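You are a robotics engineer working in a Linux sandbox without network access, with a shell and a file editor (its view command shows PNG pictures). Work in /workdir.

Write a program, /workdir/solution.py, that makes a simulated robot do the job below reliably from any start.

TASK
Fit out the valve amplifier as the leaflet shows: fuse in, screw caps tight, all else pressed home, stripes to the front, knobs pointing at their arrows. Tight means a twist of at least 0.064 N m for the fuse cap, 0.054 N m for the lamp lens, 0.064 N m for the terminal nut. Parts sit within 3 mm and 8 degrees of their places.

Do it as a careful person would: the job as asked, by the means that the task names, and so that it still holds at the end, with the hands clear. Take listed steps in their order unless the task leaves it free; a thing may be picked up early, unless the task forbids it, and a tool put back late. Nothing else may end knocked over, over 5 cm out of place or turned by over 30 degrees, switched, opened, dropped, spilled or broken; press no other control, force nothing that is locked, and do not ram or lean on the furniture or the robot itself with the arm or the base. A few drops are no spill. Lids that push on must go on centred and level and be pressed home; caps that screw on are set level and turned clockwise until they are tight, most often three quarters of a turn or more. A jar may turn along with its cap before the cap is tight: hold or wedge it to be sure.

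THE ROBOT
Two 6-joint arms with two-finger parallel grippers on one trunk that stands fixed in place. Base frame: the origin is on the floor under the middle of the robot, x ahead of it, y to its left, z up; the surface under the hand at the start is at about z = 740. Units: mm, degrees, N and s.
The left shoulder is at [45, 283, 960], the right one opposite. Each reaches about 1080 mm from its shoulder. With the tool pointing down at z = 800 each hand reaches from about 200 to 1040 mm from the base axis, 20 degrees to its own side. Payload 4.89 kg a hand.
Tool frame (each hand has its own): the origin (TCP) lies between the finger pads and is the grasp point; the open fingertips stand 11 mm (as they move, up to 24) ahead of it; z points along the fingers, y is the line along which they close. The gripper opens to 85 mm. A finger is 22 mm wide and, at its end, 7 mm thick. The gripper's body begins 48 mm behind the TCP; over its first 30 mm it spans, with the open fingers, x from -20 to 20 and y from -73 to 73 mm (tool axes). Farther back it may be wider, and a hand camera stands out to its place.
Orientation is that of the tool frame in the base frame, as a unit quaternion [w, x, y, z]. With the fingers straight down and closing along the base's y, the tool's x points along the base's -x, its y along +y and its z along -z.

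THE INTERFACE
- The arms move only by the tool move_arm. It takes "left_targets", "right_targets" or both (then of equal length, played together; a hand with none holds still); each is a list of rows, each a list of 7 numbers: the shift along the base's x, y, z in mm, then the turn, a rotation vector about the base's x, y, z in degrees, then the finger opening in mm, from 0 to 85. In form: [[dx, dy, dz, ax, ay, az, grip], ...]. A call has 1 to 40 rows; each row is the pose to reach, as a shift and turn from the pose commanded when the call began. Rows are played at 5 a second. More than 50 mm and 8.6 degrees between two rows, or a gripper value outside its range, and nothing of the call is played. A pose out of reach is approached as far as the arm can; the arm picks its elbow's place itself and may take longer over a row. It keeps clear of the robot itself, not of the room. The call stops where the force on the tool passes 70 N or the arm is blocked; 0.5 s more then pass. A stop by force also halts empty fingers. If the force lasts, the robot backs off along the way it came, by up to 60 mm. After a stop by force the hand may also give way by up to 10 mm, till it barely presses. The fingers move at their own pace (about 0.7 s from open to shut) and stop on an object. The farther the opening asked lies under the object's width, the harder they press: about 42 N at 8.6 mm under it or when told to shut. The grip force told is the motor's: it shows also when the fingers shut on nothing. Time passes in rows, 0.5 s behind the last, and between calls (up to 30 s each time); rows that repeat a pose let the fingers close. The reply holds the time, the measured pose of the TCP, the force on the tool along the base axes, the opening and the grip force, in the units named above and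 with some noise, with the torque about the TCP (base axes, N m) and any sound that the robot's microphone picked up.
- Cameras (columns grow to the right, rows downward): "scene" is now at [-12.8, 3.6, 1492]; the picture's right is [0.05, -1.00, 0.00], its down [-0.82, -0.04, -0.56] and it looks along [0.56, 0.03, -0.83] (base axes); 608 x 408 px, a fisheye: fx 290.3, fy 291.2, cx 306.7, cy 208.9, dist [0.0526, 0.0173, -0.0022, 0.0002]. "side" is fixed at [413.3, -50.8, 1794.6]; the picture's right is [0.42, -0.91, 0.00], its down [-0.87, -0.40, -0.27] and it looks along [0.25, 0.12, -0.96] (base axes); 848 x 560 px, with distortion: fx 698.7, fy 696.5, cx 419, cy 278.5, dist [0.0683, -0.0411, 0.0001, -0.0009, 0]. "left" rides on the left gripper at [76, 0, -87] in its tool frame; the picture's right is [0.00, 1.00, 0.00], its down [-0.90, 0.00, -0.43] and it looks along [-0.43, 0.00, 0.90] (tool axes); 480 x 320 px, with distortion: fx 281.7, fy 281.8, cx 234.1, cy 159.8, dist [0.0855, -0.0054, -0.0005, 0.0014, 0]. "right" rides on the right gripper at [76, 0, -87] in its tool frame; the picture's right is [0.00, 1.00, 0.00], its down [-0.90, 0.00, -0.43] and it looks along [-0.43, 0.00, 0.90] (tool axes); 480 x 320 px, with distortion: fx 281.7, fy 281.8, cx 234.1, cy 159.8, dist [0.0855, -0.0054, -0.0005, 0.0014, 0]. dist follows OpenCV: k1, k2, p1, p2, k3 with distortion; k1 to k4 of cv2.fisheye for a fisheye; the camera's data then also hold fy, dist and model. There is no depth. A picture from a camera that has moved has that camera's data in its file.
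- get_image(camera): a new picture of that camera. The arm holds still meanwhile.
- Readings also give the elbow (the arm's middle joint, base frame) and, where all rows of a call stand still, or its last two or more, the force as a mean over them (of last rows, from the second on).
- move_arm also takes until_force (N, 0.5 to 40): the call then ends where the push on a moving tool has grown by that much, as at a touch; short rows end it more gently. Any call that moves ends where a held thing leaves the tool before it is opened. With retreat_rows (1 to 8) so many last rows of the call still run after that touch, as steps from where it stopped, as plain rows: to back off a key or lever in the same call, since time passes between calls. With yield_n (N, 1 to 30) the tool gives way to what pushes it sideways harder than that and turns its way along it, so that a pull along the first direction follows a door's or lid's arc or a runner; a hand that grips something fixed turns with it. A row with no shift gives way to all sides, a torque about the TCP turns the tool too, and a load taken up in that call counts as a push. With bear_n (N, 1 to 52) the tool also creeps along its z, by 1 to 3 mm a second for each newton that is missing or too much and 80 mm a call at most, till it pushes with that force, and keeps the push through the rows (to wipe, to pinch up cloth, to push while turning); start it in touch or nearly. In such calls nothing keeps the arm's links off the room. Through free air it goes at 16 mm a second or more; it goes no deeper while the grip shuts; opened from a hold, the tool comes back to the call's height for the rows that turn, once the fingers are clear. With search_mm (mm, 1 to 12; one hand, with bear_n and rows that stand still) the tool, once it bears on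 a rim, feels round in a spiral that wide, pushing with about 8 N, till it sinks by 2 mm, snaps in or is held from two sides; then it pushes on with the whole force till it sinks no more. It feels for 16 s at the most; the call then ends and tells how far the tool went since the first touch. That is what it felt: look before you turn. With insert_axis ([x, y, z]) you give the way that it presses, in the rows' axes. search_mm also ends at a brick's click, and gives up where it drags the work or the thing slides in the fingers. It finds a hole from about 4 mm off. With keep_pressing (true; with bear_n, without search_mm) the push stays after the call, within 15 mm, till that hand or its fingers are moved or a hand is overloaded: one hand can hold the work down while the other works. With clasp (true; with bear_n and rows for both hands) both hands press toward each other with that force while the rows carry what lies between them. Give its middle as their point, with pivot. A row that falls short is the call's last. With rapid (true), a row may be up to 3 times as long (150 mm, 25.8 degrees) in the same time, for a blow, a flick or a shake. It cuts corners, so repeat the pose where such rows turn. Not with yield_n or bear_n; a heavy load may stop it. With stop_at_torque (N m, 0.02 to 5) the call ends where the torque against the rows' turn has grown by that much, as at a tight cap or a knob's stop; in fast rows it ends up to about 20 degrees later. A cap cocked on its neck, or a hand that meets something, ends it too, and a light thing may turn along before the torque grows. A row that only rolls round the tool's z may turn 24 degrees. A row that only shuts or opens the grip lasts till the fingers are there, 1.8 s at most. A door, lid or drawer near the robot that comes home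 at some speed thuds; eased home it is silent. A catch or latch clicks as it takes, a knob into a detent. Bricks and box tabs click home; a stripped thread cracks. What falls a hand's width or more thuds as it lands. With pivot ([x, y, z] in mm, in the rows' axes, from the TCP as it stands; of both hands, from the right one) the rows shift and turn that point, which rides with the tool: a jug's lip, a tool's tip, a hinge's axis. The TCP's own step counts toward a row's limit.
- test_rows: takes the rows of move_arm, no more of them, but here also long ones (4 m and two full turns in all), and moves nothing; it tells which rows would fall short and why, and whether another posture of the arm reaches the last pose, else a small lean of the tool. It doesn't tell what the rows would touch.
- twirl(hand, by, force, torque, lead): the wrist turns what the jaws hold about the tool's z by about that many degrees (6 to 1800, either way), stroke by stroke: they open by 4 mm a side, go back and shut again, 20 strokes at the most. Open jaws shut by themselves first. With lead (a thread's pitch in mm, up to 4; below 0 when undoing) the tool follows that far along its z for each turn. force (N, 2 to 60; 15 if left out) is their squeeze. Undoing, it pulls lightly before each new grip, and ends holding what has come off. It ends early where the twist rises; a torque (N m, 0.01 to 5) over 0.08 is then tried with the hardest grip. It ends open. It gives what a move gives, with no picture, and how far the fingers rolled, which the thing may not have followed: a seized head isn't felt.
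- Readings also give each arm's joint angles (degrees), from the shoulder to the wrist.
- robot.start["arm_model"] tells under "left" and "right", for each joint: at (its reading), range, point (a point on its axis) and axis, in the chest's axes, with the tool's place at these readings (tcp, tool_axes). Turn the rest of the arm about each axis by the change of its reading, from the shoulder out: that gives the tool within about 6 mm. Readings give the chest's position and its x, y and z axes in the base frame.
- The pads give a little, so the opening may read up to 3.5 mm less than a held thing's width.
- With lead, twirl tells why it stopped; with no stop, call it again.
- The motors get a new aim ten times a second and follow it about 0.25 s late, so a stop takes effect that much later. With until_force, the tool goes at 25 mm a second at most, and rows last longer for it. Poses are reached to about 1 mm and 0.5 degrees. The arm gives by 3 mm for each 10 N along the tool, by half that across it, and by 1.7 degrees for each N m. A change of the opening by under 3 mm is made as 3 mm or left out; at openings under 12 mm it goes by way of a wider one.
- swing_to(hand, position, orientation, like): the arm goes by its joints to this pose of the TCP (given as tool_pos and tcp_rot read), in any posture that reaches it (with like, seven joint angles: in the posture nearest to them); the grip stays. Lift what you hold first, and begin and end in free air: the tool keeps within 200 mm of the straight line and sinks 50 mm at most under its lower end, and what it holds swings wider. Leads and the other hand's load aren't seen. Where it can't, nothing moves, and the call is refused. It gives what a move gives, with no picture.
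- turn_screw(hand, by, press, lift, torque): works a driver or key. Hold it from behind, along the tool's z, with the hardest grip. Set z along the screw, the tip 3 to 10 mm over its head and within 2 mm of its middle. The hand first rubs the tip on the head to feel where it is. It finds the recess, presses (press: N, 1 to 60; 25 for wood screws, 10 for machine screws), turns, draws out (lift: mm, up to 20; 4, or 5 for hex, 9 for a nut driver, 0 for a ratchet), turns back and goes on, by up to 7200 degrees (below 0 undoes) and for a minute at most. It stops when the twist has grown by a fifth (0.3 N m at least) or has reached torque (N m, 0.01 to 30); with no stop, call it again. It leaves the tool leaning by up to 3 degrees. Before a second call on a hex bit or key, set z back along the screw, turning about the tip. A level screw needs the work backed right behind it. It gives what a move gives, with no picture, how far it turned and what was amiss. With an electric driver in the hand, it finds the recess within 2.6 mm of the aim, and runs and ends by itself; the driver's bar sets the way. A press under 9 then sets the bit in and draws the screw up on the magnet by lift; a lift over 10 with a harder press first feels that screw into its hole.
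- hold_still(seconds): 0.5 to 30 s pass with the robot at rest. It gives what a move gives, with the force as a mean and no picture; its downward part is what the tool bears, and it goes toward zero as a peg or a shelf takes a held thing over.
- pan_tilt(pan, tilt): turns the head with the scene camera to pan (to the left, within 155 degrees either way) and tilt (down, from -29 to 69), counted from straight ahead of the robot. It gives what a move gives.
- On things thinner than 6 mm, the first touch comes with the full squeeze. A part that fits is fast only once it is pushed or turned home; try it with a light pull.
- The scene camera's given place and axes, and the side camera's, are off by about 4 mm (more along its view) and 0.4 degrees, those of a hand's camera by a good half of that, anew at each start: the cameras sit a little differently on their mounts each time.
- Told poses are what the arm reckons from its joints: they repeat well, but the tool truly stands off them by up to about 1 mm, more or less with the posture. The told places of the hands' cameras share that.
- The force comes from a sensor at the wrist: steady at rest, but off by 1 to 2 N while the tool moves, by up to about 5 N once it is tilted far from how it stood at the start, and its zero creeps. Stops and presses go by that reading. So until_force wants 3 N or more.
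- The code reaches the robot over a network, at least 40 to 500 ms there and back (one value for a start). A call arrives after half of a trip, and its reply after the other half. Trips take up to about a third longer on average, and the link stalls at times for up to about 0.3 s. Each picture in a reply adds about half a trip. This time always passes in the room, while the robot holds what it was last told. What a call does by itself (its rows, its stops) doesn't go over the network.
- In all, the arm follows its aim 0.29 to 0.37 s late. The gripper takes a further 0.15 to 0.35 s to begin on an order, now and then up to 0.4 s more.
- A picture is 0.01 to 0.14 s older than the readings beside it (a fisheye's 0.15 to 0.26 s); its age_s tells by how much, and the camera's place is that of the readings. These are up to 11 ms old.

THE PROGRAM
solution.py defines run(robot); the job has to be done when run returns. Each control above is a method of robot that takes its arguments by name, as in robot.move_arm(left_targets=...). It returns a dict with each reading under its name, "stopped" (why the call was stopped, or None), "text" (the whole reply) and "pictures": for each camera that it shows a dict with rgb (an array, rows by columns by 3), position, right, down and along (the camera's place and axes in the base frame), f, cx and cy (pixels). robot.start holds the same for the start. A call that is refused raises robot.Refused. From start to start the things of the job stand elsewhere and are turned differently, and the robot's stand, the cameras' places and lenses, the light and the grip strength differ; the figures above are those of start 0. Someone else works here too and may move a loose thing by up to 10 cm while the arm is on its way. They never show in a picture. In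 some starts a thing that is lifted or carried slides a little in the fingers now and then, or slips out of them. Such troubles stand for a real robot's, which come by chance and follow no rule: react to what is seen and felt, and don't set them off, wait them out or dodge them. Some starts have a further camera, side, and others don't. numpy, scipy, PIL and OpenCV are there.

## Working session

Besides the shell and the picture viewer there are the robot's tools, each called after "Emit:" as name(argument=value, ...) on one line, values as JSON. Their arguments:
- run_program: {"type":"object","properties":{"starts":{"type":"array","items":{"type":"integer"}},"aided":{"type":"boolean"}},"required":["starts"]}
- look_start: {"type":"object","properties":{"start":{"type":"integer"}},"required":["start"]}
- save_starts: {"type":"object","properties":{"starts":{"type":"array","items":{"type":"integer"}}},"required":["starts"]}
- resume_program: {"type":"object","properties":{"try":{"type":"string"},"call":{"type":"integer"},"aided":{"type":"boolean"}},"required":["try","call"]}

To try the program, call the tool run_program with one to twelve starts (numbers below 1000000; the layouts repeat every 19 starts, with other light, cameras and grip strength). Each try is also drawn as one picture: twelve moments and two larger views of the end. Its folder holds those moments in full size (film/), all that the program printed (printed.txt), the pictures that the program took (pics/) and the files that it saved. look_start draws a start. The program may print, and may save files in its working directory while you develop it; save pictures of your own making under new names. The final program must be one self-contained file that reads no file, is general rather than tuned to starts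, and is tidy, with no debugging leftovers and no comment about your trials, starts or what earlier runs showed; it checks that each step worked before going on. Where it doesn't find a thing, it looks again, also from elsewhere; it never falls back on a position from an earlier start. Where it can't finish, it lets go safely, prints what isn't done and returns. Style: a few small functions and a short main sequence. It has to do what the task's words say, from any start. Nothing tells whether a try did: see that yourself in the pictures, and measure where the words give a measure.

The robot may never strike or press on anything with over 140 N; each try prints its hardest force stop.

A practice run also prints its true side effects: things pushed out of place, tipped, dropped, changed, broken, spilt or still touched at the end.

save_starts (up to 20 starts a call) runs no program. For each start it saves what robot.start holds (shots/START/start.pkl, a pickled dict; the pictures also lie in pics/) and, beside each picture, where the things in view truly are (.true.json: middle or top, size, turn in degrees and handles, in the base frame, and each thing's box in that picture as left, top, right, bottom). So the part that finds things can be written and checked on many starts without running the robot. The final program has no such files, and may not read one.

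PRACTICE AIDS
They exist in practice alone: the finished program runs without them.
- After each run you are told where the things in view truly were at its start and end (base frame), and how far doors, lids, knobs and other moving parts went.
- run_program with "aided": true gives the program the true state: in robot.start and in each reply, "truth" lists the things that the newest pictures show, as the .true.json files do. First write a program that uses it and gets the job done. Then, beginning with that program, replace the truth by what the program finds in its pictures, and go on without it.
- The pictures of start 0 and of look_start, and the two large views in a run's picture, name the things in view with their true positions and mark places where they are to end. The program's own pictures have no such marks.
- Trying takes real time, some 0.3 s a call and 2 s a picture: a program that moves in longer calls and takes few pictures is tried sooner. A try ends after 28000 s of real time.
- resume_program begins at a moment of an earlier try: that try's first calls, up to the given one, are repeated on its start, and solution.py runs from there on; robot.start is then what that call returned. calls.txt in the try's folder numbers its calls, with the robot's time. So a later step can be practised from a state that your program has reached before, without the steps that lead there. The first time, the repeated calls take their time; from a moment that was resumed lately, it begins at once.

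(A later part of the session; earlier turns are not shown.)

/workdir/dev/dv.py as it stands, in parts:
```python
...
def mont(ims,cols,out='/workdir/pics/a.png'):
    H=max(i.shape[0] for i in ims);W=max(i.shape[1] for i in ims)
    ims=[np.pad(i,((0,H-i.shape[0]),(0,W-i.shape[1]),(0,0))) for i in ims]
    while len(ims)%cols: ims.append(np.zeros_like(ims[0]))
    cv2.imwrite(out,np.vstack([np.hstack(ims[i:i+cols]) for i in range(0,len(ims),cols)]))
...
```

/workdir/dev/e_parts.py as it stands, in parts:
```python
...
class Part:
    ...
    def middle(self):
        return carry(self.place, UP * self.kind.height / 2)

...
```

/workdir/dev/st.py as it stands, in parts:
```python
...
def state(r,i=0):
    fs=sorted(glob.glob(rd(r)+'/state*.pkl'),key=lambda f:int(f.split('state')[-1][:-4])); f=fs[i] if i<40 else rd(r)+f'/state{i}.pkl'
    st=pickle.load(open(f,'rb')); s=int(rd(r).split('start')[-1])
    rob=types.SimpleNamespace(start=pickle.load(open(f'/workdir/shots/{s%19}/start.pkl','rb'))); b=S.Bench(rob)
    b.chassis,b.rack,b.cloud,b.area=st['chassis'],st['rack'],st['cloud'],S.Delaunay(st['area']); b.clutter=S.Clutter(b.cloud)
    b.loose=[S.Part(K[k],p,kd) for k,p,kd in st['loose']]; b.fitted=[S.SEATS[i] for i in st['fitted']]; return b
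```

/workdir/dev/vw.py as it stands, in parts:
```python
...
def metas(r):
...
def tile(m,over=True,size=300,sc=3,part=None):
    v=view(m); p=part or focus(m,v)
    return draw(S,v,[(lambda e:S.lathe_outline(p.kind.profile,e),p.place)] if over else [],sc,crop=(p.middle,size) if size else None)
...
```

```bash
cd /workdir/dev; cat z_dev.py; cat t28.py; cat st.py; cat ctx.sh; cat vw.py; cat ../all.sh; cat t22.py
```

```text
# ================================================================ DEV ONLY
import pickle, json, os, sys, time, traceback, functools
np.set_printoptions(precision=1, suppress=True, linewidth=200)
CFG = json.load(open('/workdir/dev/cfg.json'))
LOG = open('log.txt', 'w'); META = open('views.pkl', 'wb')
class D: n = 0; t = 0; depth = 0; truth = []; bench = None; troubles = 0; T0 = time.time(); tag = ''
def log(*a): print(f'{D.n:4d} {D.t:6.0f} ' + ' ' * D.depth, *a, file=LOG, flush=True)
NAMES = {'knob': 'pointer knob', 'capacitor': 'filter capacitor', 'fuse': 'cartridge fuse', 'rectifier': 'rectifier valve'}
def centre(p): return carry(p.place, UP * (p.kind.height - p.kind.pins) / 2)
def vs(p):
    name = NAMES.get(p.kind.name, p.kind.name)
    ts = [t for t in D.truth if t['name'] == name or ('nut' in name and 'nut' in t['name'])]
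    s = f"{p.kind.name} {centre(p)} {'L%.0f' % bearing(p.place[:3, 2]) if p.lies else 'S%.0f' % bearing(p.place[:3, 0])} q{p.quality:.2f}"
    if ts:
        t = min(ts, key=lambda t: np.linalg.norm(t['centre'] - centre(p)))
        s += f" | err {centre(p) - t['centre']} " + (f"yaw {t['yaw']:.0f}" if p.lies else f"dyaw {wrap(bearing(p.place[:3, 0]) - 90 - t['yaw']):.0f}") + f" tilt {t['tilt']}"
    return s
class Proxy:
    def __init__(s, r): s.r = r; s.start = r.start; s.Refused = r.Refused
    def __getattr__(s, k):
        f = getattr(s.r, k)
        def g(**o):
            r = f(**o); D.n += 1; D.t = r.get('t', D.t)
            if k == 'get_image': D.truth = r.get('truth', []); p = dict(r['pictures'][o['camera']]); p['jpg'] = cv2.imencode('.jpg', p.pop('rgb'), [cv2.IMWRITE_JPEG_QUALITY, 98, cv2.IMWRITE_JPEG_SAMPLING_FACTOR, cv2.IMWRITE_JPEG_SAMPLING_FACTOR_444])[1]; D.pic = p
            if r.get('heard'): log('heard', r['heard'])
            if k == 'twirl': log('twirl', r.get('fingers rolled'), r.get('strokes'), (r['stopped'] or '')[:80], r[o['hand'] + '_tool_pos'], r[o['hand'] + '_joint angles'][-1])
            elif 'search_mm' in o: log('search', [k for k in o if 'targ' in k][0][:1], r[[k for k in o if 'targ' in k][0][:-7] + 'tool_pos'], r[[k for k in o if 'targ' in k][0][:-7] + 'contact_force'], (r['stopped'] or '').split(':')[-1].split(';')[0], [v for k, v in r.items() if 'went' in k])
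            elif r.get('stopped') and 'until_force' not in o: log('STOP', r['stopped'][:200])
            D.last = r
            return r
        return g
def watch(owner, name, before=None, after=None):
    f = getattr(owner, name) if owner else globals()[name]
    @functools.wraps(f)
    def g(*a, **o):
        if before: log(name, before(*a, **o)); D.depth += 1
        old, D.tag = D.tag, name if not owner else D.tag
        try: r = f(*a, **o)
        finally: D.depth -= bool(before); D.tag = old
        if after:
            s = after(r, *a, **o)
            if s is not None: log(name, '->', s)
        return r
    setattr(owner, name, g) if owner else globals().__setitem__(name, g)
def dump(p): return p.kind.name, p.place.copy()
def _look(v, arm):
    b = D.bench
    pickle.dump(dict(n=D.n, pic=D.pic, side=arm.side, tool=arm.tool, gap=arm.gap, mount=arm.mount, tag=D.tag, truth=D.truth, chassis=b.chassis, rack=b.rack,
                     loose=[dump(p) for p in b.loose], fitted=[SEATS.index(s) for s in b.fitted], load=arm.load and dump(arm.load)), META); META.flush()
def _fill(b, seat):
    D.bench = b
    st = dict(n=D.n, chassis=b.chassis, rack=b.rack, cloud=b.cloud, area=b.area.points, loose=[(*dump(p), p.keyed) for p in b.loose], fitted=[SEATS.index(s) for s in b.fitted],
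              arms=[(a.mount, a.grip) for a in b.arms], active=b.active and b.arms.index(b.active))
    pickle.dump(st, open(f'state{D.n}.pkl', 'wb'))
    return f'=========== {SEATS.index(seat)} {seat.kind.name} real {time.time() - D.T0:.0f} cpu {time.process_time():.0f}'
def _let(b):
    D.troubles += 1; e = sys.exc_info()[1]
    log('TROUBLE', e, [f'{f.name}' for f in traceback.extract_tb(e.__traceback__) if f.name != 'g'])
    log('last reply:', D.last['text'][:300].replace('\n', ' '))
    if D.troubles > CFG.get('troubles', 3): raise SystemExit
    return ''
def _chassis(r, b, v, c):
    t = [t for t in D.truth if 'chassis' in t['name']]
    return f"{(r - b.chassis)[:3, 3]} {wrap(bearing(r[:3, 0]) - bearing(b.chassis[:3, 0])):.1f} q{D.fit[1]:.2f} n{D.fit[2]}" + (f" err {r[:2, 3] - t[0]['centre'][:2]}" if t else '') + ' HELD ' + vs(v.arm.load) + f' gap {v.arm.gap}'
def _init(r, b, robot): D.bench = b
watch(Bench, '__init__', None, _init)
watch(Arm, 'look', None, _look)
watch(None, 'fit', None, lambda r, *a, **o: setattr(D, 'fit', r))
watch(Bench, 'survey', lambda b: '', lambda r, b: f"chassis {b.chassis[:2, 3]} {bearing(b.chassis[:3, 0]):.1f} rack {b.rack[:2, 3]} {bearing(b.rack[:3, 0]):.1f} cloud {len(b.cloud)} " + '; '.join(f"{p.kind.name} {p.middle[0]:.0f},{p.middle[1]:.0f}{'L' * int(p.lies)} {p.score:.2f}*{p.quality:.2f}" for p in b.loose if p.score).replace('screening ', ''))
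watch(Bench, 'merit', None, lambda r, b, p, v: f'{p.kind.name} {p.middle} {p.lies} {r:.2f}' if r > .05 else None)
watch(None, 'fill', _fill)
watch(None, 'let_go', _let)
watch(Part, 'refit', None, lambda r, p, *a, **o: f'{vs(p)} n{r}' if D.tag in ('locate', 'inspect') else None)
watch(None, 'locate'); watch(None, 'find_mark', lambda *a: ''); watch(None, 'find_bottom', lambda *a: '', lambda r, b, p: vs(p))
watch(Part, 'mark_in', None, lambda r, *a: f'{r[0]:.2f} {r[1]:.1f}')
watch(Part, 'end_shade', None, lambda r, *a: f'{r}'[:6])
watch(None, 'refit_chassis', None, _chassis)
watch(None, 'pick_up', lambda b, p, m: f'{m.arm.side} {m.pick} w{m.width:.0f} o{m.opening:.0f} c{m.cost:.1f} to {m.target[:3, 3]}')
watch(None, 'set_down', lambda b, a, p: f'{a.stance_for(p)}')
watch(None, 'install', lambda *a: '')
watch(None, 'roll_out', lambda b, p: vs(p))
watch(Arm, 'sink', None, lambda r, a, l, f, *x: f"{r:.1f} F{f} {a.stance} {D.last[a.side + '_contact_force']}")
watch(None, 'press', lambda *a: ''); watch(None, 'inspect', lambda *a: '')
_play = Arm.play; D.forces = []
def play(a, *x, **o):
    r = _play(a, *x, **o); D.forces = D.forces[-2:] + [a.force]; return r
Arm.play = play
watch(Arm, 'is_caught', None, lambda r, a: f'{r} {(D.forces[1] - D.forces[0]) @ a.tool[:3, 1]:.1f} {D.forces[0]} {D.forces[1]}')
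if CFG.get('offset'):
    _low = lower_into
    def lower_into(arm, place, *a):
        d = CFG['offset'] * spoke(np.random.uniform(0, 360)); log('offset', d, 'aim', arm.stance_for(place))
        return _low(arm, nudged(place, np.r_[d, 0, 0, 0]), *a)
_run = run
def run(robot):
    if CFG.get('state'):
        st = pickle.load(open(CFG['state'], 'rb')); K = {s.kind.name: s.kind for s in SEATS}; real = Bench.survey; D.n = st['n']
        def once(b):
            Bench.survey = real
            b.chassis, b.rack, b.cloud, b.area = st['chassis'], st['rack'], st['cloud'], Delaunay(st['area']); b.clutter = Clutter(b.cloud)
            b.loose = [Part(K[k], p, kd) for k, p, kd in st['loose']]; b.fitted = [SEATS[i] for i in st['fitted']]
            for a, (m, g) in zip(b.arms, st['arms']): a.mount, a.grip = m, g
            b.active = None if st['active'] is None else b.arms[st['active']]
        Bench.survey = once
    if CFG.get('seats'): SEATS[:] = [SEATS[i] for i in CFG['seats']]
    try: _run(Proxy(robot))
    except SystemExit: print('dev stop')
    except Exception: log(traceback.format_exc()); print(traceback.format_exc()[-400:])
    log(f'END real {time.time() - D.T0:.0f} cpu {time.process_time():.0f}')
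from t27 import *
def pattern(p,v,top):
    face=S.carry(p.place,[r*p.kind.radius*S.spoke(a)+S.UP*p.kind.height*top for r in (0.15,0.35,0.55,0.75) for a in range(0,360,20)])
    cs=S.unit(v.eye-face[0])@p.place[:3,2]*(1 if top else -1)
    if cs<0.15 or v.shows(face).mean()<.9: return None
    c=np.log(v.sample(v.project(face)[None])[0].clip(0)+8); return cs,np.std(c),np.abs(c-np.median(c)).mean()
out={}
for r in sorted(glob.glob('/workdir/runs/02[1235]_*')):
    try: P=pairs(r)
    except Exception as e: continue
    for pr in P:
        if not all('pic' in m or 'file' in m for m in pr): continue
        vs=[view(m) for m in pr]; p=focus(pr[1],vs[1])
        if not p.lies: continue
        p.refit(vs,6)
        if p.quality<.2: continue
        f=[max([x for x in (pattern(p,v,t) for v in vs) if x],default=None) for t in (0,1)]
        f=sorted([x for x in f if x],key=lambda x:x[1])
        out.setdefault(p.kind.name,[]).append((r[-11:].replace('_start',':')+':%d'%pr[1]['n'],f))
for k,l in out.items():
    print(k)
    two=[(n,f) for n,f in l if len(f)==2]
    print(' low ',np.sort([f[0][1] for n,f in two])[-12:]); print(' high',np.sort([f[1][1] for n,f in two])[:12]); print(' one ',[(n,np.round(f[0],2).tolist()) for n,f in l if len(f)==1])
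    print(' close',[(n,np.round(f,2).tolist()) for n,f in two if f[1][1]<1.8*f[0][1]])
from vw import *
def state(r,i=0):
    fs=sorted(glob.glob(rd(r)+'/state*.pkl'),key=lambda f:int(f.split('state')[-1][:-4])); f=fs[i] if i<40 else rd(r)+f'/state{i}.pkl'
    st=pickle.load(open(f,'rb')); s=int(rd(r).split('start')[-1])
    rob=types.SimpleNamespace(start=pickle.load(open(f'/workdir/shots/{s%19}/start.pkl','rb'))); b=S.Bench(rob)
    b.chassis,b.rack,b.cloud,b.area=st['chassis'],st['rack'],st['cloud'],S.Delaunay(st['area']); b.clutter=S.Clutter(b.cloud)
    b.loose=[S.Part(K[k],p,kd) for k,p,kd in st['loose']]; b.fitted=[S.SEATS[i] for i in st['fitted']]; return b
#!/bin/bash
# ctx.sh run start [before]
f=/workdir/runs/$(printf %03d $1)_start$2/log.txt
grep -v "merit\|end_shade" $f | cut -c1-${4:-230} | grep -B${3:-14} -A1 "TROUBLE"
from dv import *
PARTS=('a_core','b_solid','c_things','d_arm','e_parts','f_bench','g_plan','h_skills','i_main')
S=load(*PARTS); K={s.kind.name:s.kind for s in S.SEATS}
def rd(r): return r if '/' in r else glob.glob(f'/workdir/runs/{r.split(":")[0].zfill(3)}_start{r.split(":")[1]}')[0]
def metas(r):
    f=open(rd(r)+'/views.pkl','rb'); out={}
    while True:
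        try: m=pickle.load(f); m['dir']=rd(r); out[m['n']]=m
        except EOFError: break
    if 'pic' in m: return out
    fs=[(f[:-5],json.load(open(f))) for f in sorted(glob.glob(rd(r)+'/pics/*_[lr]*t.json'),key=lambda f:int(os.path.basename(f).split('_')[0]))]; i=0
    for m in out.values():
        e=(m['tool']@S.MOUNT)[:3,3]; j=i
        while j<len(fs) and np.linalg.norm(e-fs[j][1]['position'])>1.5: j+=1
        if j<len(fs): m['file']=fs[j][0]; i=j+1
    return out
def view(m):
    if 'pic' in m: p=dict(m['pic']); p['rgb']=cv2.imdecode(p['jpg'],1)
    else: b=m['file']; p=json.load(open(b+'.json')); p['rgb']=cv2.imread(b+'.png')[...,::-1]
    v=S.View(p,types.SimpleNamespace(mount=m['mount'],tool=m['tool'],gap=m['gap'],side=m['side'])); v.name=f"{m['dir'].split('start')[1]}:{m['n']}"; return v
def parts(m): return [S.Part(K[k],p) for k,p in m['loose']+([m['load']] if m['load'] else [])]
def focus(m,v):
    if m['load']: return S.Part(K[m['load'][0]],m['load'][1])
    return min(parts(m),key=lambda p:np.linalg.norm(v.project(p.middle)-(240,140)))
def tile(m,over=True,size=300,sc=3,part=None):
    v=view(m); p=part or focus(m,v)
    return draw(S,v,[(lambda e:S.lathe_outline(p.kind.profile,e),p.place)] if over else [],sc,crop=(p.middle,size) if size else None)
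if __name__=='__main__':
    M=metas(sys.argv[1]); o=dict(a.split('=') for a in sys.argv[2:] if '=' in a); ns=[int(a) for a in sys.argv[2:] if '=' not in a]
    mont([tile(M[min(k for k in M if k>=n)],int(o.get('over',1)),int(o.get('size',300)),float(o.get('sc',3))) for n in ns],int(o.get('cols',4)))
#!/bin/bash
/workdir/mk.sh a_core b_solid c_things d_arm e_parts f_bench g_plan h_skills i_main "$@"
from dv import *
import time
S=load('a_core','b_solid','c_things','d_arm','e_parts','f_bench','g_plan')
K={k.name:k for k in vars(S).values() if isinstance(k,S.Kind)}
nm={'pointer knob':'knob','filter capacitor':'capacitor','screening can':'screening can','fuse cap':'fuse cap','lamp lens':'lamp lens'}
SX={19:(750,45),21:(700,-105),25:(790,-105),35:(750,45)}
def bench(s,flip):
    rob=types.SimpleNamespace(start=pickle.load(open(f'/workdir/shots/{s%19}/start.pkl','rb'))); B=S.Bench(rob)
    B.chassis,B.rack=pickle.load(open(f'/tmp/plates{s}.pkl','rb')); P=pickle.load(open(f'/tmp/spots{s}.pkl','rb')); P.sort(key=lambda p:-p[2]*p[3])
    B.loose=[S.Part(k,B.rack@S.upright((x,y,z),180),keyed=True) for k,x,y,z in S.RACK_STOCK]
    for t in truth(s):
        if t['name'] not in nm: continue
        k=K[nm[t['name']]]; c=np.array(t['centre'])
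        if t['tilt']<45: B.loose.append(S.Part(k,S.upright([*c[:2],760 if k.pins else 740],t['yaw']+90),keyed=True)); continue
        p=[p for p in P if p[0]==k.name and p[6] and np.linalg.norm(p[5]-c)<12][0]; q=S.Part(k,p[1])
        back=(c-p[5])@p[1][:3,2]>0 if k.pins else S.spoke(t['yaw'])@p[1][:3,2]>0
        if back^flip: q.place=q.flipped()
        B.loose.append(q)
    for n in ('red nut','black nut'): B.loose.append(S.Part(K[n],[p for p in P if p[0]==n and not p[6]][0][1]))
    if s in SX: B.cloud=np.load(f'cloud{s}.npy')
    else:
        d=B.rack[:3,3]-(700,300,740); d=np.round(d/50)*50; B.cloud=np.load('cloud19.npy'); B.cloud=B.cloud[((B.cloud[:,0]>890)&(abs(B.cloud[:,1]+170)>62))|(B.cloud[:,1]>390)|((B.cloud[:,1]<-255)&(B.cloud[:,0]>725))]+[d[0],d[1],0]
    c=B.cloud; B.cloud=c[S.cKDTree(c).query(c,[30])[0][:,0]<18]; B.sift(B.cloud); B.area=S.Delaunay(np.vstack([x.corners() for x in B.solids()])[:,:2]); return B
if __name__=='__main__':
  for s in map(int,sys.argv[1:]):
    B=bench(s,False); o=[]; T=time.time()
    for seat in S.SEATS:
        tag=seat.kind.name.split()[-1][:3]+':'
        for it in range(4):
            cands=sorted((p for p in B.loose if p.kind is seat.kind),key=lambda p:p.lies); mv=None
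            for d in range(3):
                for p in cands:
                    mv=S.first_move(B,p,seat,d,B.solids(p))
                    if mv: break
                if mv: break
            if not mv: tag+='FAIL'; p=cands[0]; break
            if d or mv.cost>14 or abs(mv.pick[4])>0: tag+=f"{mv.arm.side[0]}{d}({mv.pick[4]:.0f},c{mv.cost:.0f}{',ax' if mv.width>45 else ''})"
            B.active=mv.arm
            if d==0: break
            p.keyed=p.keyed and not p.lies; p.place=mv.target
            if not p.lies and p.kind.mark and not p.keyed: p.place=p.place@S.pose(turn=(0,0,np.random.choice([90,-90]))); p.keyed=True
        B.loose.remove(p); B.fitted.append(seat)
        if tag[-1]!=':': o.append(tag)
    print(s,f'{time.time()-T:.0f}s',*o,flush=True)
```

```bash
cd /workdir/runs; grep -H "TROUBLE" 0{1[5-9],2}*_start*/log.txt | sed 's/log.txt://' | cut -c1-190 | tail -70
```

```text
019_start23/ 135    237  TROUBLE the fuse is not where it was seen ['run', 'fill', 'pick_up', 'locate']
019_start23/ 202    368  TROUBLE no free way for the left arm ['run', 'fill', 'install', 'travel', 'route']
019_start23/ 275    506  TROUBLE no free way for the left arm ['run', 'fill', 'install', 'travel', 'route']
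020_start23/ 235    718  TROUBLE the red nut is not where it was seen ['run', 'fill', 'pick_up', 'locate']
020_start24/ 183    415  TROUBLE no free way for the left arm ['run', 'fill', 'install', 'travel', 'route']
020_start32/ 188    390  TROUBLE no free way for the right arm ['run', 'fill', 'install', 'travel', 'route']
021_start23/ 198    520  TROUBLE the black nut cannot be brought to its seat ['run', 'fill']
021_start23/ 252    610  TROUBLE no black nut is to be seen ['run', 'fill']
021_start24/ 252    922  TROUBLE the knob is not where it was seen ['run', 'fill', 'find_mark', 'locate']
021_start24/ 447   1347  TROUBLE the capacitor is not where it was seen ['run', 'fill', 'find_mark', 'locate']
021_start32/ 322   1022  TROUBLE the mark of the knob is not to be seen ['run', 'fill', 'find_mark']
021_start32/ 390   1138  TROUBLE the mark of the knob is not to be seen ['run', 'fill', 'find_mark']
022_start23/ 226    481  TROUBLE the capacitor does not go in ['run', 'fill', 'install', 'lower_into', 'lower_into']
022_start23/ 323    722  TROUBLE the capacitor does not go in ['run', 'fill', 'install', 'lower_into', 'lower_into']
022_start24/ 235    488  TROUBLE the left arm fell short ['run', 'fill', 'install', 'lower_into', 'lower_into', 'rise', 'glide']
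022_start24/ 320    674  TROUBLE the left arm fell short ['run', 'fill', 'install', 'lower_into', 'lower_into', 'rise', 'glide']
022_start32/ 218    411  TROUBLE the left arm fell short ['run', 'fill', 'install', 'lower_into', 'lower_into', 'rise', 'glide']
022_start32/ 375    767  TROUBLE the left arm fell short ['run', 'fill', 'install', 'lower_into', 'lower_into', 'rise', 'glide']
022_start33/ 322    605  TROUBLE the driver valve does not go in ['run', 'fill', 'install', 'lower_into', 'lower_into']
022_start33/ 452    900  TROUBLE the right arm fell short ['run', 'fill', 'install', 'lower_into', 'lower_into', 'rise', 'glide']
023_start23/ 294    594  TROUBLE the screening can is not where it was seen ['run', 'fill', 'find_bottom', 'locate']
023_start23/ 420    860  TROUBLE the left arm fell short ['run', 'fill', 'set_down', 'release', 'glide']
023_start24/ 178    338  TROUBLE the right arm fell short ['run', 'fill', 'pick_up', 'travel', 'glide']
023_start24/ 248    470  TROUBLE the right arm fell short ['run', 'fill', 'pick_up', 'travel', 'glide']
023_start32/ 321    580  TROUBLE no free way for the left arm ['run', 'fill', 'pick_up', 'travel', 'route']
023_start32/ 322    583  TROUBLE no free way for the left arm ['run', 'survey', 'park', 'travel', 'route']
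023_start33/ 429    788  TROUBLE the rectifier does not go in ['run', 'fill', 'install', 'lower_into', 'lower_into']
023_start33/ 549   1013  TROUBLE the left arm fell short ['run', 'fill', 'install', 'lower_into', 'lower_into', 'rise', 'glide']
025_start38/ 464   1294  TROUBLE the capacitor is not home ['run', 'fill', 'install']
025_start38/ 544   1428  TROUBLE the right arm was stopped in row 1 (right hand): the held thing left the tool; the commanded pose is now the measured one ['run', 'fill', 'install', 'press',
025_start38/ 772   1887  TROUBLE the screening can does not go in ['run', 'fill', 'install', 'lower_into']
025_start39/ 457   1289  TROUBLE the left arm was stopped in row 16 (left hand): the arm was blocked; the commanded pose is now the measured one ['run', 'fill', 'pick_up', 'travel', 'glide']
025_start40/ 587   1410  TROUBLE no fingertip gets there ['run', 'fill', 'roll_out', 'fingertip_over']
025_start40/ 650   1497  TROUBLE no fingertip gets there ['run', 'fill', 'roll_out', 'fingertip_over']
025_start40/ 709   1583  TROUBLE no fingertip gets there ['run', 'fill', 'roll_out', 'fingertip_over']
025_start41/ 458   1229  TROUBLE the capacitor is not home ['run', 'fill', 'install']
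025_start41/ 585   1447  TROUBLE the left arm was stopped in row 19 (left hand): the arm was blocked; the commanded pose is now the measured one ['run', 'fill', 'pick_up', 'travel', 'glide']
025_start53/ 232    430  TROUBLE the fuse cap does not go in ['run', 'fill', 'install', 'lower_into']
025_start53/ 325    614  TROUBLE the fuse cap does not go in ['run', 'fill', 'install', 'lower_into']
025_start53/ 417    793  TROUBLE the fuse cap does not go in ['run', 'fill', 'install', 'lower_into']
025_start56/ 429   1188  TROUBLE the capacitor does not go in ['run', 'fill', 'set_down', 'lower_into']
025_start56/ 732   1802  TROUBLE the rectifier does not go in ['run', 'fill', 'install', 'lower_into']
025_start56/ 824   1946  TROUBLE the rectifier is not home ['run', 'fill', 'install']
```

```bash
cd /workdir/runs; for s in 39 41 46 52 38 40 53 56; do echo "== $s"; grep -h "HELD" 025_start$s/log.txt | sed 's/.*HELD //' | awk -F'|' '{split($1,a," "); print a[1], $2}' | sed 's/tilt.*//' | tr '\n' ';' | tr -s ' ' | cut -c1-1100; echo; done
```

```text
== 39
fuse err [-0.5 0.1 -0.4] dyaw -0 ;fuse err [-0.6 -0.9 -0.1] dyaw 78 ;lamp err [-1.3 -0.5 -0.3] dyaw 77 ;black ;red ;knob err [-0.3 0.1 -1. ] dyaw -0 ;knob err [-0.4 -0.4 -0.5] dyaw 1 ;knob err [-0.4 0. -0.7] dyaw -0 ;capacitor err [-0.2 -0.1 -0.1] dyaw -0 ;capacitor err [ 0.4 -0.1 -0.3] dyaw -0 ;driver err [-3.6 -1.4 2.5] dyaw -0 ;driver err [ 0.5 -0.4 0.1] dyaw -0 ;screening err [ 0.5 -0.3 -0.2] dyaw 80 ;screening err [0.3 0.3 0. ] dyaw 92 ;rectifier err [-0. -0.6 -0.5] dyaw 0 ;output err [-0.1 0. -0.4] dyaw -0 ;output err [ 0. -0.3 -0.4] dyaw 0 ;

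== 41
fuse err [ 0.3 0.1 -0.1] dyaw 0 ;fuse err [-0.6 -1.4 -0.2] dyaw 91 ;lamp err [-0.7 0. -0.4] dyaw -5 ;black ;red ;knob err [-0.1 0.5 -0.9] dyaw -2 ;knob err [-0. 0.2 0.1] dyaw 0 ;knob err [-0.3 -0.8 -0.2] dyaw 0 ;capacitor err [-0.3 3.4 14.5] dyaw -6 ;capacitor err [ 0. -0. 0.2] dyaw -0 ;capacitor err [0.2 0.7 1.1] dyaw 0 ;driver err [ 0.3 0.4 -0. ] dyaw -0 ;driver err [0.6 0.3 0. ] dyaw 0 ;screening err [0. 1.3 0.3] dyaw 92 ;screening err [ 0.8 -0.5 0.2] dyaw 89 ;rectifier err [ 0.1 -0.6 -0.5] dyaw 0 ;output err [ 0.2 -0.2 9.1] dyaw 0 ;output err [-0.2 0.7 0.3] dyaw -1 ;

== 46
fuse err [0.2 0.6 0.4] dyaw -0 ;fuse err [-0.1 0. -0.3] dyaw 14 ;lamp err [-0.2 -0.3 0.1] dyaw -68 ;black ;red ;knob err [ 0.5 -1.3 0.1] dyaw -2 ;knob err [ 1.5 -0.3 -0.1] dyaw -1 ;knob err [ 0.5 -0.2 -0.8] dyaw -0 ;capacitor err [0.3 0.4 0.4] dyaw -0 ;capacitor err [0.6 0.2 0.3] dyaw -0 ;driver err [0.3 0.2 0.1] dyaw -0 ;driver err [ 0.6 0. -0.1] dyaw -0 ;screening err [ 0. -0.4 0.7] dyaw 91 ;screening err [ 0.7 -1.1 -0.1] dyaw 102 ;rectifier err [ 1.2 -0.8 -0.2] dyaw -0 ;output err [-0.1 -0.1 0.2] dyaw -0 ;output err [-0.6 -0.2 -0.2] dyaw 1 ;

== 52
fuse err [ 0.6 -0.3 0.7] dyaw 0 ;fuse err [ 0.4 -0.2 0. ] dyaw -28 ;lamp err [ 0.6 0.4 -0.3] dyaw -13 ;black ;red ;knob err [ 0.4 -0.4 -0.4] dyaw -1 ;knob err [ 0.5 0.2 -0.3] dyaw -1 ;knob err [ 0.3 -0.4 -0.6] dyaw -0 ;capacitor err [-0.4 -0.7 -0.2] dyaw 1 ;capacitor err [-0.3 -0.1 0.7] dyaw 0 ;driver err [-0.4 -0.2 0.1] dyaw 0 ;driver err [ 0.4 -0. 0.1] dyaw -0 ;screening err [-0.5 0.5 -0. ] dyaw 91 ;screening err [-0.6 -0.5 0.5] dyaw 90 ;rectifier err [-0.2 0.2 0.2] dyaw -0 ;output err [-0.2 -0. 0.9] dyaw -0 ;output err [ 0. 0.1 -0.1] dyaw -0 ;

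== 38
fuse err [ 0.2 0.4 -0.1] dyaw 1 ;fuse err [-0.4 0.7 0.7] dyaw 20 ;lamp err [-0.9 0.9 -0.6] dyaw 91 ;black ;red ;knob err [-0.9 1.2 -0.5] dyaw -0 ;knob err [-0.3 1.2 -0.7] dyaw -0 ;knob err [-0. 0.5 -0.9] dyaw -0 ;capacitor err [0.1 0.2 0.2] dyaw 0 ;capacitor err [ 0.3 0.8 -11.5] dyaw 180 ;capacitor err [ 0. 1.4 -11.1] dyaw 180 ;driver err [-0.6 0.8 -0. ] dyaw 1 ;driver err [ 0.4 -0.9 0.4] dyaw 1 ;screening err [-0.4 -0. 0.1] dyaw 91 ;screening err [0.5 0.6 0.2] dyaw 102 ;

== 40
fuse err [ 0.1 -0.2 -0.3] dyaw 0 ;fuse err [-0.6 0.3 -0.3] dyaw -29 ;lamp err [-0.2 -1.5 -0.2] dyaw -54 ;black ;red ;knob err [-0.8 -0.1 -0.8] dyaw -0 ;knob err [-0.6 -0. -0.8] dyaw 1 ;knob err [-0.2 -0.2 -0. ] dyaw -1 ;capacitor err [0.8 1. 0.5] dyaw 1 ;capacitor err [-0.6 0.8 -0.4] dyaw 0 ;driver err [-0.5 0.1 0.2] dyaw 0 ;driver err [ 0. -0.5 0.1] dyaw -0 ;screening err [-0.8 0.5 -0.2] dyaw 89 ;

== 53
fuse err [-0.5 -0.1 -0.1] dyaw -0 ;fuse err [ 0.2 -0.1 0.3] dyaw 69 ;fuse err [ 0.7 0.4 -0.9] dyaw 2 ;fuse err [ 0.3 0.2 -0.5] dyaw 3 ;

== 56
fuse err [-0.2 0.4 -0.3] dyaw 0 ;fuse err [ 0.2 0.1 -0. ] dyaw -26 ;lamp err [-0.6 -0.7 -0.8] dyaw -2 ;black ;red ;knob err [ 0.6 -0.4 -0.7] dyaw 0 ;knob err [ 0.3 1.1 -1.1] dyaw -0 ;knob err [ 0.1 0.5 -1.1] dyaw -2 ;capacitor err [ 0.2 0.4 -0.3] dyaw 0 ;capacitor err [0.3 0.5 1.4] dyaw 1 ;driver err [ 0.3 -0.4 -0.4] dyaw 0 ;driver err [ 0.2 -0.5 -0. ] dyaw -0 ;screening err [-0.5 0.4 -0.3] dyaw 85 ;screening err [-0.1 0.1 -0.2] dyaw 91 ;rectifier err [ 0.1 0.5 -0.1] dyaw -0 ;rectifier err [-1.1 1.2 -0.2] dyaw -0 ;
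```

```bash
cd /workdir/dev; ./ctx.sh 25 38 16 200 | head -40; echo ......; ./ctx.sh 25 56 18 200
```

```text
 434   1228    refit -> capacitor [665.3 335.2 781.5] S21 q0.61 | err [  0.3   2.2 -10.5] dyaw 91 tilt 180 n89
 434   1228    mark_in -> 0.02 -156.0
 440   1244    refit -> capacitor [665.2 334.2 781.5] S21 q0.56 | err [  0.2   1.2 -10.5] dyaw 91 tilt 180 n87
 440   1244    mark_in -> 0.00 -180.0
 443   1253    refit -> capacitor [665.3 333.8 781.5] S21 q0.66 | err [  0.3   0.8 -10.5] dyaw 91 tilt 180 n89
 443   1253    mark_in -> 0.66 89.6
 443   1253   pick_up left [665.3 333.8 808.7 335.2   0. ] w27 o41 c7.6 to [686.6 -10.4 790. ]
 446   1258    refit -> capacitor [665.2 334.1 781.5] S110 q0.73 | err [  0.2   1.1 -10.5] dyaw -180 tilt 180 n78
 446   1258    mark_in -> 0.50 -0.7
 450   1267   install 
 454   1273    refit_chassis -> [-0.3 -0.3  0.1] 0.1 q0.89 n130 err [-0.3  0.4] HELD capacitor [686.3 -10.2 838.5] S164 q0.60 | err [  0.3   0.8 -11.5] dyaw 180 tilt 180 gap 26.2
 454   1273    mark_in -> 0.27 1.3
 456   1279    sink -> -0.3 F9 [685.8 -11.5 838.5  29.   -0.2] [0.8, -0.4, 1.6]
 457   1282    sink -> -0.3 F18 [685.6 -11.7 838.5  29.   -0.3] [0.3, -0.4, 1.6]
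 459   1284    press 
 463   1293     sink -> 10.2 F25 [688.  -11.9 878.3  30.    0.1] [-0.5, -0.7, 3.7]
 464   1294  TROUBLE the capacitor is not home ['run', 'fill', 'install']
 464   1294  last reply: t: 1293.6 left_tool_pos: [686.6, -11.1, 889.0] left_tcp_rot: [-0.002, -0.259, 0.966, 0.004] left_contact_force: [0.4, -0.2, -0.4] left_moment: [0.01, 0.08, -0.02] left_finger_
--
 465   1296  survey 
 522   1381  survey -> chassis [644.4  51.8] -106.2 rack [699.9 300.9] 0.2 cloud 49997 can 607,-192L 0.41*0.50; can 923,-146L 0.41*0.43; capacitor 687,-11 0.76*0.61
 522   1381  fill =========== 9 capacitor real 900 cpu 49
 522   1381   find_mark 
 525   1393    refit -> capacitor [685.9 -11.2 811.5] S0 q0.55 | err [ -0.1   0.8 -10.5] dyaw 16 tilt 180 n88
 525   1393    mark_in -> 0.62 163.7
 525   1393   pick_up right [685.9 -11.2 838.7 298.7   0. ] w27 o41 c9.8 to [686.7 -10.4 790. ]
 530   1402    refit -> capacitor [685.8 -10.8 811.5] S164 q0.56 | err [ -0.2   1.2 -10.5] dyaw 180 tilt 180 n78
 530   1402    mark_in -> 0.30 -0.3
 534   1411   install 
 537   1413    refit_chassis -> [-0.7 -0.2 -0.1] -0.0 q0.80 n150 err [-0.3  0.6] HELD capacitor [687.   -9.6 837.9] S164 q0.61 | err [  0.    1.4 -11.1] dyaw 180 tilt 179 gap 26.2
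 537   1413    mark_in -> 0.24 -1.4
 539   1419    sink -> 0.5 F9 [686.5 -11.  838.5 -61.    0. ] [-1.5, -0.5, 0.5]
 540   1422    sink -> 0.4 F18 [686.5 -11.  838.4 -61.    0. ] [-1.4, -0.5, 1.6]
 542   1424    press 
 544   1428     STOP stopped in row 1 (right hand): the held thing left the tool; the commanded pose is now the measured one
 544   1428  TROUBLE the right arm was stopped in row 1 (right hand): the held thing left the tool; the commanded pose is now the measured one ['run', 'fill', 'install', 'press', 'travel', 'glide']
 544   1428  last reply: t: 1427.5 left_tool_pos: [280.7, 640.5, 1079.5] left_tcp_rot: [0.0, -0.174, 0.985, 0.005] left_contact_force: [0.0, -0.6, 0.2] left_moment: [0.08, -0.01, -0.01] left_finger_ga
--
 727   1773    refit -> screening can [808.7 -68.3 755.1] L-34 q0.41 | err [-0.3  0.7  0.1] yaw -124 tilt 90 n162
 727   1773   find_bottom -> screening can [808.7 -68.3 755.1] L146 q0.43 | err [-0.3  0.7  0.1] yaw -124 tilt 90
......
 389   1086    sink -> 5.3 F9 [688.5 104.2 843.4  52.8   0.2] [-0.1, -0.2, -0.2]
 390   1089    heard snap
 390   1089    sink -> 0.1 F18 [688.2 103.9 838.2  52.8   0.2] [0.6, -0.5, -8.1]
 392   1092    press 
 395   1099     sink -> 0.3 F25 [689.4 103.7 868.1  60.2   0.1] [-1.5, 0.2, 1.6]
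 396   1100  fill =========== 9 capacitor real 725 cpu 34
 396   1100   find_bottom 
 404   1113    refit -> capacitor [562.  217.7 753.4] L6 q0.30 | err [ 1.  -0.3 -0.6] yaw 99 tilt 90 n176
 404   1113   find_bottom -> capacitor [562.  217.7 753.4] L6 q0.35 | err [ 1.  -0.3 -0.6] yaw 99 tilt 90
 404   1113   pick_up left [580.9 219.7 768.6   6.  -25. ] w27 o41 c12.8 to [715.4 284.2 760. ]
 408   1122    refit -> capacitor [559.5 217.9 753.4] L6 q0.34 | err [-1.5 -0.1 -0.6] yaw 99 tilt 90 n70
 412   1130   set_down [701.4 290.4 800.2 -24.   65. ]
 417   1139    sink -> 9.3 F5 [701.1 291.  809.5 -24.1  65.4] [0.2, 1.5, -0.1]
 420   1143    is_caught -> False -0.1 [ 0.   1.8 -1.1] [ 0.1  1.7 -2. ]
 421   1160    search l [703.2, 290.6, 809.3] [-0.1, 4.1, 5.7]  [[2.7, -0.1, 0.1]]
 424   1165    sink -> 9.2 F5 [701.5 290.5 809.4 -24.3  65.5] [1.0, 2.3, -0.1]
 427   1169    is_caught -> False -0.5 [ 0.5  2.2 -1.3] [ 0.6  1.6 -1.4]
 428   1186    search l [695.1, 292.0, 809.4] [-0.1, -1.7, 7.6]  [[-6.1, 0.6, -0.1]]
 429   1188  TROUBLE the capacitor does not go in ['run', 'fill', 'set_down', 'lower_into']
 429   1188  last reply: t: 1187.7 left_tool_pos: [695.3, 293.4, 821.7] left_tcp_rot: [0.525, 0.176, 0.825, -0.113] left_contact_force: [0.4, 1.6, -2.0] left_moment: [-0.13, -0.2, -0.24] left_finger_g
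--
 688   1664   pick_up left [785.2 216.1 828.1 -45.    0. ] w33 o47 c7.6 to [736.4 110.8 790. ]
 696   1681    refit -> rectifier [784.6 216.2 796. ] S-180 q0.38 | err [-0.4  0.2  0. ] dyaw 0 tilt 0 n138
 696   1681    mark_in -> 0.01 -70.0
 700   1689   install 
 704   1695    refit_chassis -> [ 0.3  0.1 -0.1] 0.0 q0.80 n66 err [0.7 0.4] HELD rectifier [736.1 110.5 855.9] S-82 q0.00 | err [ 0.1  0.5 -0.1] dyaw -0 tilt 0 gap 30.8
 704   1695    mark_in -> 0.35 0.7
 706   1699    sink -> 11.8 F9 [736.4 110.5 869.9  53.   -0.2] [-3.0, 0.4, 0.7]
 709   1703    is_caught -> False 0.7 [ 0.  -0.2 -0.2] [-0.4  0.4  0.8]
 710   1721    search l [735.9, 110.8, 862.9] [0.4, 2.1, 7.2]  [[-0.3, 0.5, -5.7]]
 713   1726    sink -> 11.9 F9 [736.1 109.7 870.   53.1  -0.4] [-2.9, -0.1, 1.0]
 716   1730    is_caught -> False 0.3 [ 0.1 -0.4 -0.2] [ 0.1  0.1 -0.7]
 717   1747    search l [738.0, 113.1, 862.7] [3.7, 0.0, 3.7]  [[1.8, 3.5, -6.1]]
 720   1753    sink -> 13.0 F9 [736.6 110.6 871.1  60.1  -0.1] [0.0, 0.7, 1.3]
 723   1757    is_caught -> False 0.3 [ 0.3  0.1 -0.5] [0.  0.2 0.1]
 724   1774    search l [736.1, 110.3, 869.3] [-0.1, 3.1, 5.3]  [[-0.6, -0.5, -1.8]]
 727   1780    sink -> 11.7 F9 [736.3 110.3 869.8  46.2  -0. ] [-0.6, 0.6, 0.6]
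 730   1784    is_caught -> False -0.1 [0.9 0.3 0. ] [ 0.6 -0.1  0.1]
 731   1801    search l [739.5, 110.7, 868.3] [-6.6, 3.7, 7.0]  [[2.2, 0.6, -2.2]]
 732   1802  TROUBLE the rectifier does not go in ['run', 'fill', 'install', 'lower_into']
 732   1802  last reply: t: 1802.2 left_tool_pos: [742.3, 109.3, 885.3] left_tcp_rot: [0.002, -0.423, 0.906, -0.011] left_contact_force: [-0.7, 0.1, -1.0] left_moment: [-0.01, -0.1, -0.02] left_finger
 732   1802  let_go 
 733   1803   set_down [784.5 216.3 828.2 -45.   -0. ]
 738   1814    sink -> -1.6 F5 [784.1 216.6 826.6 -45.3  -0.3] [0.2, 0.2, 1.6]
 740   1817  survey 
 800   1894  survey -> chassis [744.5  53.4] 8.0 rack [750.2 250. ] 0.0 cloud 45365 
 800   1894  fill =========== 14 rectifier real 1322 cpu 70
 800   1894   pick_up left [784.1 216.5 828.1 404.7   0. ] w33 o47 c10.1 to [736.5 110.5 790. ]
 806   1912    refit -> rectifier [784.5 218.3 796. ] S180 q0.32 | err [ 1.5  1.3 -0. ] dyaw -0 tilt 0 n140
 806   1912    mark_in -> 0.12 4.0
 810   1919   install 
 814   1925    refit_chassis -> [-0.1  0.1 -0.4] 0.1 q0.79 n72 err [0.4 0.5] HELD rectifier [736.9 111.2 855.8] S-82 q0.00 | err [-1.1  1.2 -0.2] dyaw -0 tilt 1 gap 30.8
 814   1925    mark_in -> 0.61 1.7
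 816   1929    sink -> 7.7 F9 [735.7 110.9 865.6 143.1   0.5] [0.2, -0.7, -5.0]
 817   1933    sink -> 4.8 F18 [736.2 110.8 862.7 142.9   0.5] [-0.5, -0.2, 1.0]
 819   1936    press 
 823   1945     sink -> 5.0 F25 [737.1 110.8 904.5  90.   -0.4] [-0.1, 0.3, 2.1]
 824   1946  TROUBLE the rectifier is not home ['run', 'fill', 'install']
 824   1946  last reply: t: 1946.4 left_tool_pos: [736.3, 111.1, 920.5] left_tcp_rot: [0.003, 0.707, -0.707, -0.001] left_contact_force: [0.7, 0.3, 0.3] left_moment: [-0.03, 0.1, 0.02] left_finger_gap
```

```bash
cd /workdir/dev; ./ctx.sh 25 40 12 220 | head -30; ls /workdir/runs/025_start40; cat > /tmp/a.py <<'E'
from st import *
import glob
for s in (38,39,40,41,46,52,53,56):
    b=state(f'25:{s}',0); print(s,np.percentile(b.cloud[:,0],[99,99.5,99.9]).round(),b.chassis[:2,3].round(),b.rack[:2,3].round(), max(p.middle[0] for p in b.loose).round())
E
PYTHONPATH=. python /tmp/a.py; grep -h -A1 "HELD" /workdir/runs/025*/log.txt | grep mark_in | awk '$5>0.3 && ($6>5||$6<-5)'
```

```text
 567   1372    refit_chassis -> [-0.5 -0.4 -0.1] -0.1 q0.83 n144 err [-0.2  0.3] HELD screening can [687.2 -75.5 885.8] S15 q0.51 | err [-0.8  0.5 -0.2] dyaw 89 tilt 0 gap 30.4
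 569   1380    sink -> 5.3 F5 [688.  -75.4 848.4  15.6  -0.3] [-0.3, 0.1, -0.6]
 572   1384    is_caught -> True 3.4 [ 0.9 -1.8  0.3] [-1.   1.2 -0.3]
 573   1387    heard snap
 573   1387    sink -> -0.6 F18 [686.9 -75.6 842.5  15.6  -0.1] [-0.6, 0.4, -0.4]
 575   1390    press 
 578   1398     sink -> 0.2 F25 [687.  -74.8 871.9  14.9  -0.1] [-0.8, 0.0, 2.6]
 579   1399  fill =========== 13 screening can real 909 cpu 56
 579   1399   find_bottom 
 587   1410    refit -> screening can [ 810.  -187.8  755. ] L52 q0.45 | err [-0.   0.2  0. ] yaw -127 tilt 90 n149
 587   1410   find_bottom -> screening can [ 810.  -187.8  755. ] L52 q0.46 | err [-0.   0.2  0. ] yaw -127 tilt 90
 587   1410   roll_out screening can [ 810.  -187.8  755. ] L52 q0.46 | err [-0.   0.2  0. ] yaw -127 tilt 90
 587   1410  TROUBLE no fingertip gets there ['run', 'fill', 'roll_out', 'fingertip_over']
 587   1410  last reply: taken
 587   1410  let_go 
 588   1412  survey 
 645   1482  survey -> chassis [ 690.2 -104.6] -90.0 rack [650.1 150.6] 0.1 cloud 56821 can 810,-188L 0.38*0.45
 645   1482  fill =========== 13 screening can real 958 cpu 63
 645   1482   find_bottom 
 650   1497    refit -> screening can [ 809.9 -188.   755. ] L53 q0.45 | err [-0.1  0.   0. ] yaw -127 tilt 90 n131
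 650   1497   find_bottom -> screening can [ 809.9 -188.   755. ] L53 q0.45 | err [-0.1  0.   0. ] yaw -127 tilt 90
 650   1497   roll_out screening can [ 809.9 -188.   755. ] L53 q0.45 | err [-0.1  0.   0. ] yaw -127 tilt 90
 650   1497  TROUBLE no fingertip gets there ['run', 'fill', 'roll_out', 'fingertip_over']
 650   1497  last reply: taken
 650   1497  let_go 
 651   1499  survey 
 704   1567  survey -> chassis [ 690.3 -104.8] -90.0 rack [650.  150.6] 0.1 cloud 56821 can 810,-188L 0.38*0.48
 704   1567  fill =========== 13 screening can real 1005 cpu 70
 704   1567   find_bottom 
 709   1583    refit -> screening can [ 810. -188.  755.] L53 q0.44 | err [-0. -0.  0.] yaw -127 tilt 90 n131
calls.txt
film
film.png
log.txt
pics
printed.txt
solution.py
state136.pkl
state159.pkl
state184.pkl
state211.pkl
state240.pkl
state265.pkl
state292.pkl
state321.pkl
state350.pkl
state404.pkl
state484.pkl
state508.pkl
state531.pkl
state579.pkl
state645.pkl
state704.pkl
views.pkl
 269    902    mark_in -> 0.97 7.4
 353   1085    mark_in -> 1.44 -5.7
 283    869    mark_in -> 1.06 5.3
 359   1001    mark_in -> 1.09 -5.1
 267    932    mark_in -> 0.72 8.0
 278    857    mark_in -> 0.32 5.1Traceback (most recent call last):
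  File "/tmp/a.py", line 1, in <module>
    from st import *
  File "/workdir/dev/st.py", line 1, in <module>
    from vw import *
  File "/workdir/dev/vw.py", line 1, in <module>
    from dv import *
  File "/workdir/dev/dv.py", line 2, in <module>
    import numpy as np, cv2
ModuleNotFoundError: No module named 'cv2'
```

```bash
cd /workdir/dev; echo $PYTHONPATH; cp /tmp/a.py t34.py; python t34.py; cat > t35.py <<'E'
from st import *
b=state('25:40',579)
M=metas('25:40'); ks=[k for k in M if 579<k<=587]; print(ks)
mont([tile(M[k],0,0,1.6) for k in ks],2)
E
rm -f pics/a.png; python t35.py; ls pics/a.png
```

```text
38 [1033. 1037. 1042.] [644.  52.] [700. 301.] 923.0
39 [929. 934. 942.] [640.  44.] [600. 299.] 818.0
40 [990. 993. 998.] [ 690. -104.] [650. 151.] 924.0
41 [938. 942. 946.] [640.  95.] [568. 341.] 831.0
46 [988. 991. 996.] [645.   0.] [650. 250.] 788.0
52 [ 993.  997. 1002.] [711.  57.] [650. 300.] 808.0
53 [935. 939. 946.] [618. -34.] [599. 200.] 746.0
56 [1089. 1091. 1096.] [745.  53.] [750. 250.] 970.0
[584, 587]ls: cannot access 'pics/a.png': No such file or directory
```

```bash
cd /workdir/dev; cat dv.py | head -40; ls /workdir/pics | head
```

```text
import sys,pickle,json,glob,os,types
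import numpy as np, cv2
np.set_printoptions(precision=2,suppress=True,linewidth=170)
def load(*parts):
    src=''.join(open(f'/workdir/dev/{p}.py').read() for p in parts)
    m=types.ModuleType('sol'); sys.modules['sol']=m; exec(compile(src,'sol','exec'),m.__dict__); return m
def truth(s):
    th={}
    for f in sorted(glob.glob(f'/workdir/shots/{s%19}/pics/*.true.json')):
        for t in json.load(open(f))['things']: th[(t['name'],tuple(t['centre']))]=t
    return list(th.values())
def views(S,pat,arms):
    out=[]
    for f in sorted(glob.glob(pat)):
        p=pickle.load(open(f,'rb')); side=p.get('side','right')
        a=arms.setdefault(side,types.SimpleNamespace(mount=S.MOUNT.copy(),side=side))
        a.tool=p['tool'] if 'tool' in p else S.pose(p['tcp'] if 'tcp' in p else p['position']-np.array([p['right'],p['down'],p['along']]).T@S.MOUNT[:3,:3].T@S.MOUNT[:3,3]); a.gap=p.get('gap',85)
        v=S.View(p,a); v.name=os.path.basename(f)[:-4]; out.append(v)
    return out
def draw(S,v,rows_places,sc=2,solids=(),crop=None):
    im=v.rgb[...,::-1].clip(0,255).astype(np.uint8).copy(); im[~v.frame]=im[~v.frame]//2+[0,0,50]
    im=cv2.resize(im,None,fx=sc,fy=sc,interpolation=cv2.INTER_CUBIC)
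    for s in solids:
        cv2.polylines(im,[cv2.convexHull(((v.project(s.corners())+.5)*sc-.5).round().astype(np.int32))],True,(255,255,0),1)
    for o,pl in rows_places:
        r=o(S.carry(S.inverse(pl),v.eye)) if callable(o) else o
        for u in (v.project(S.carry(pl,r[:,:3]))+.5)*sc-.5:
            if abs(u).max()<1e4: cv2.circle(im,tuple((u*8).round().astype(int)),6,(0,255,0),-1,cv2.LINE_AA,3)
    if crop is not None:
        c=((v.project(np.array(crop[0],float))+.5)*sc); im=cv2.getRectSubPix(im,(crop[1],crop[1]),tuple(c.round()))
    im=np.ascontiguousarray(im[::-1,::-1]); cv2.putText(im,getattr(v,'name',''),(3,12),0,.45,(0,255,255)); return im
def mont(ims,cols,out='/workdir/pics/a.png'):
    H=max(i.shape[0] for i in ims);W=max(i.shape[1] for i in ims)
    ims=[np.pad(i,((0,H-i.shape[0]),(0,W-i.shape[1]),(0,0))) for i in ims]
    while len(ims)%cols: ims.append(np.zeros_like(ims[0]))
    cv2.imwrite(out,np.vstack([np.hstack(ims[i:i+cols]) for i in range(0,len(ims),cols)]))
def survey(S,s):
    cal=pickle.load(open('/workdir/dev/cal.pkl','rb')); arms={}
    vs=views(S,f'/workdir/runs/008_start{s}/s_*.pkl',arms)
    for k,a in arms.items(): a.mount=cal[s,k][0]
a.png
b.png
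ortho.png
side0.png
side1.png
side2.png
```

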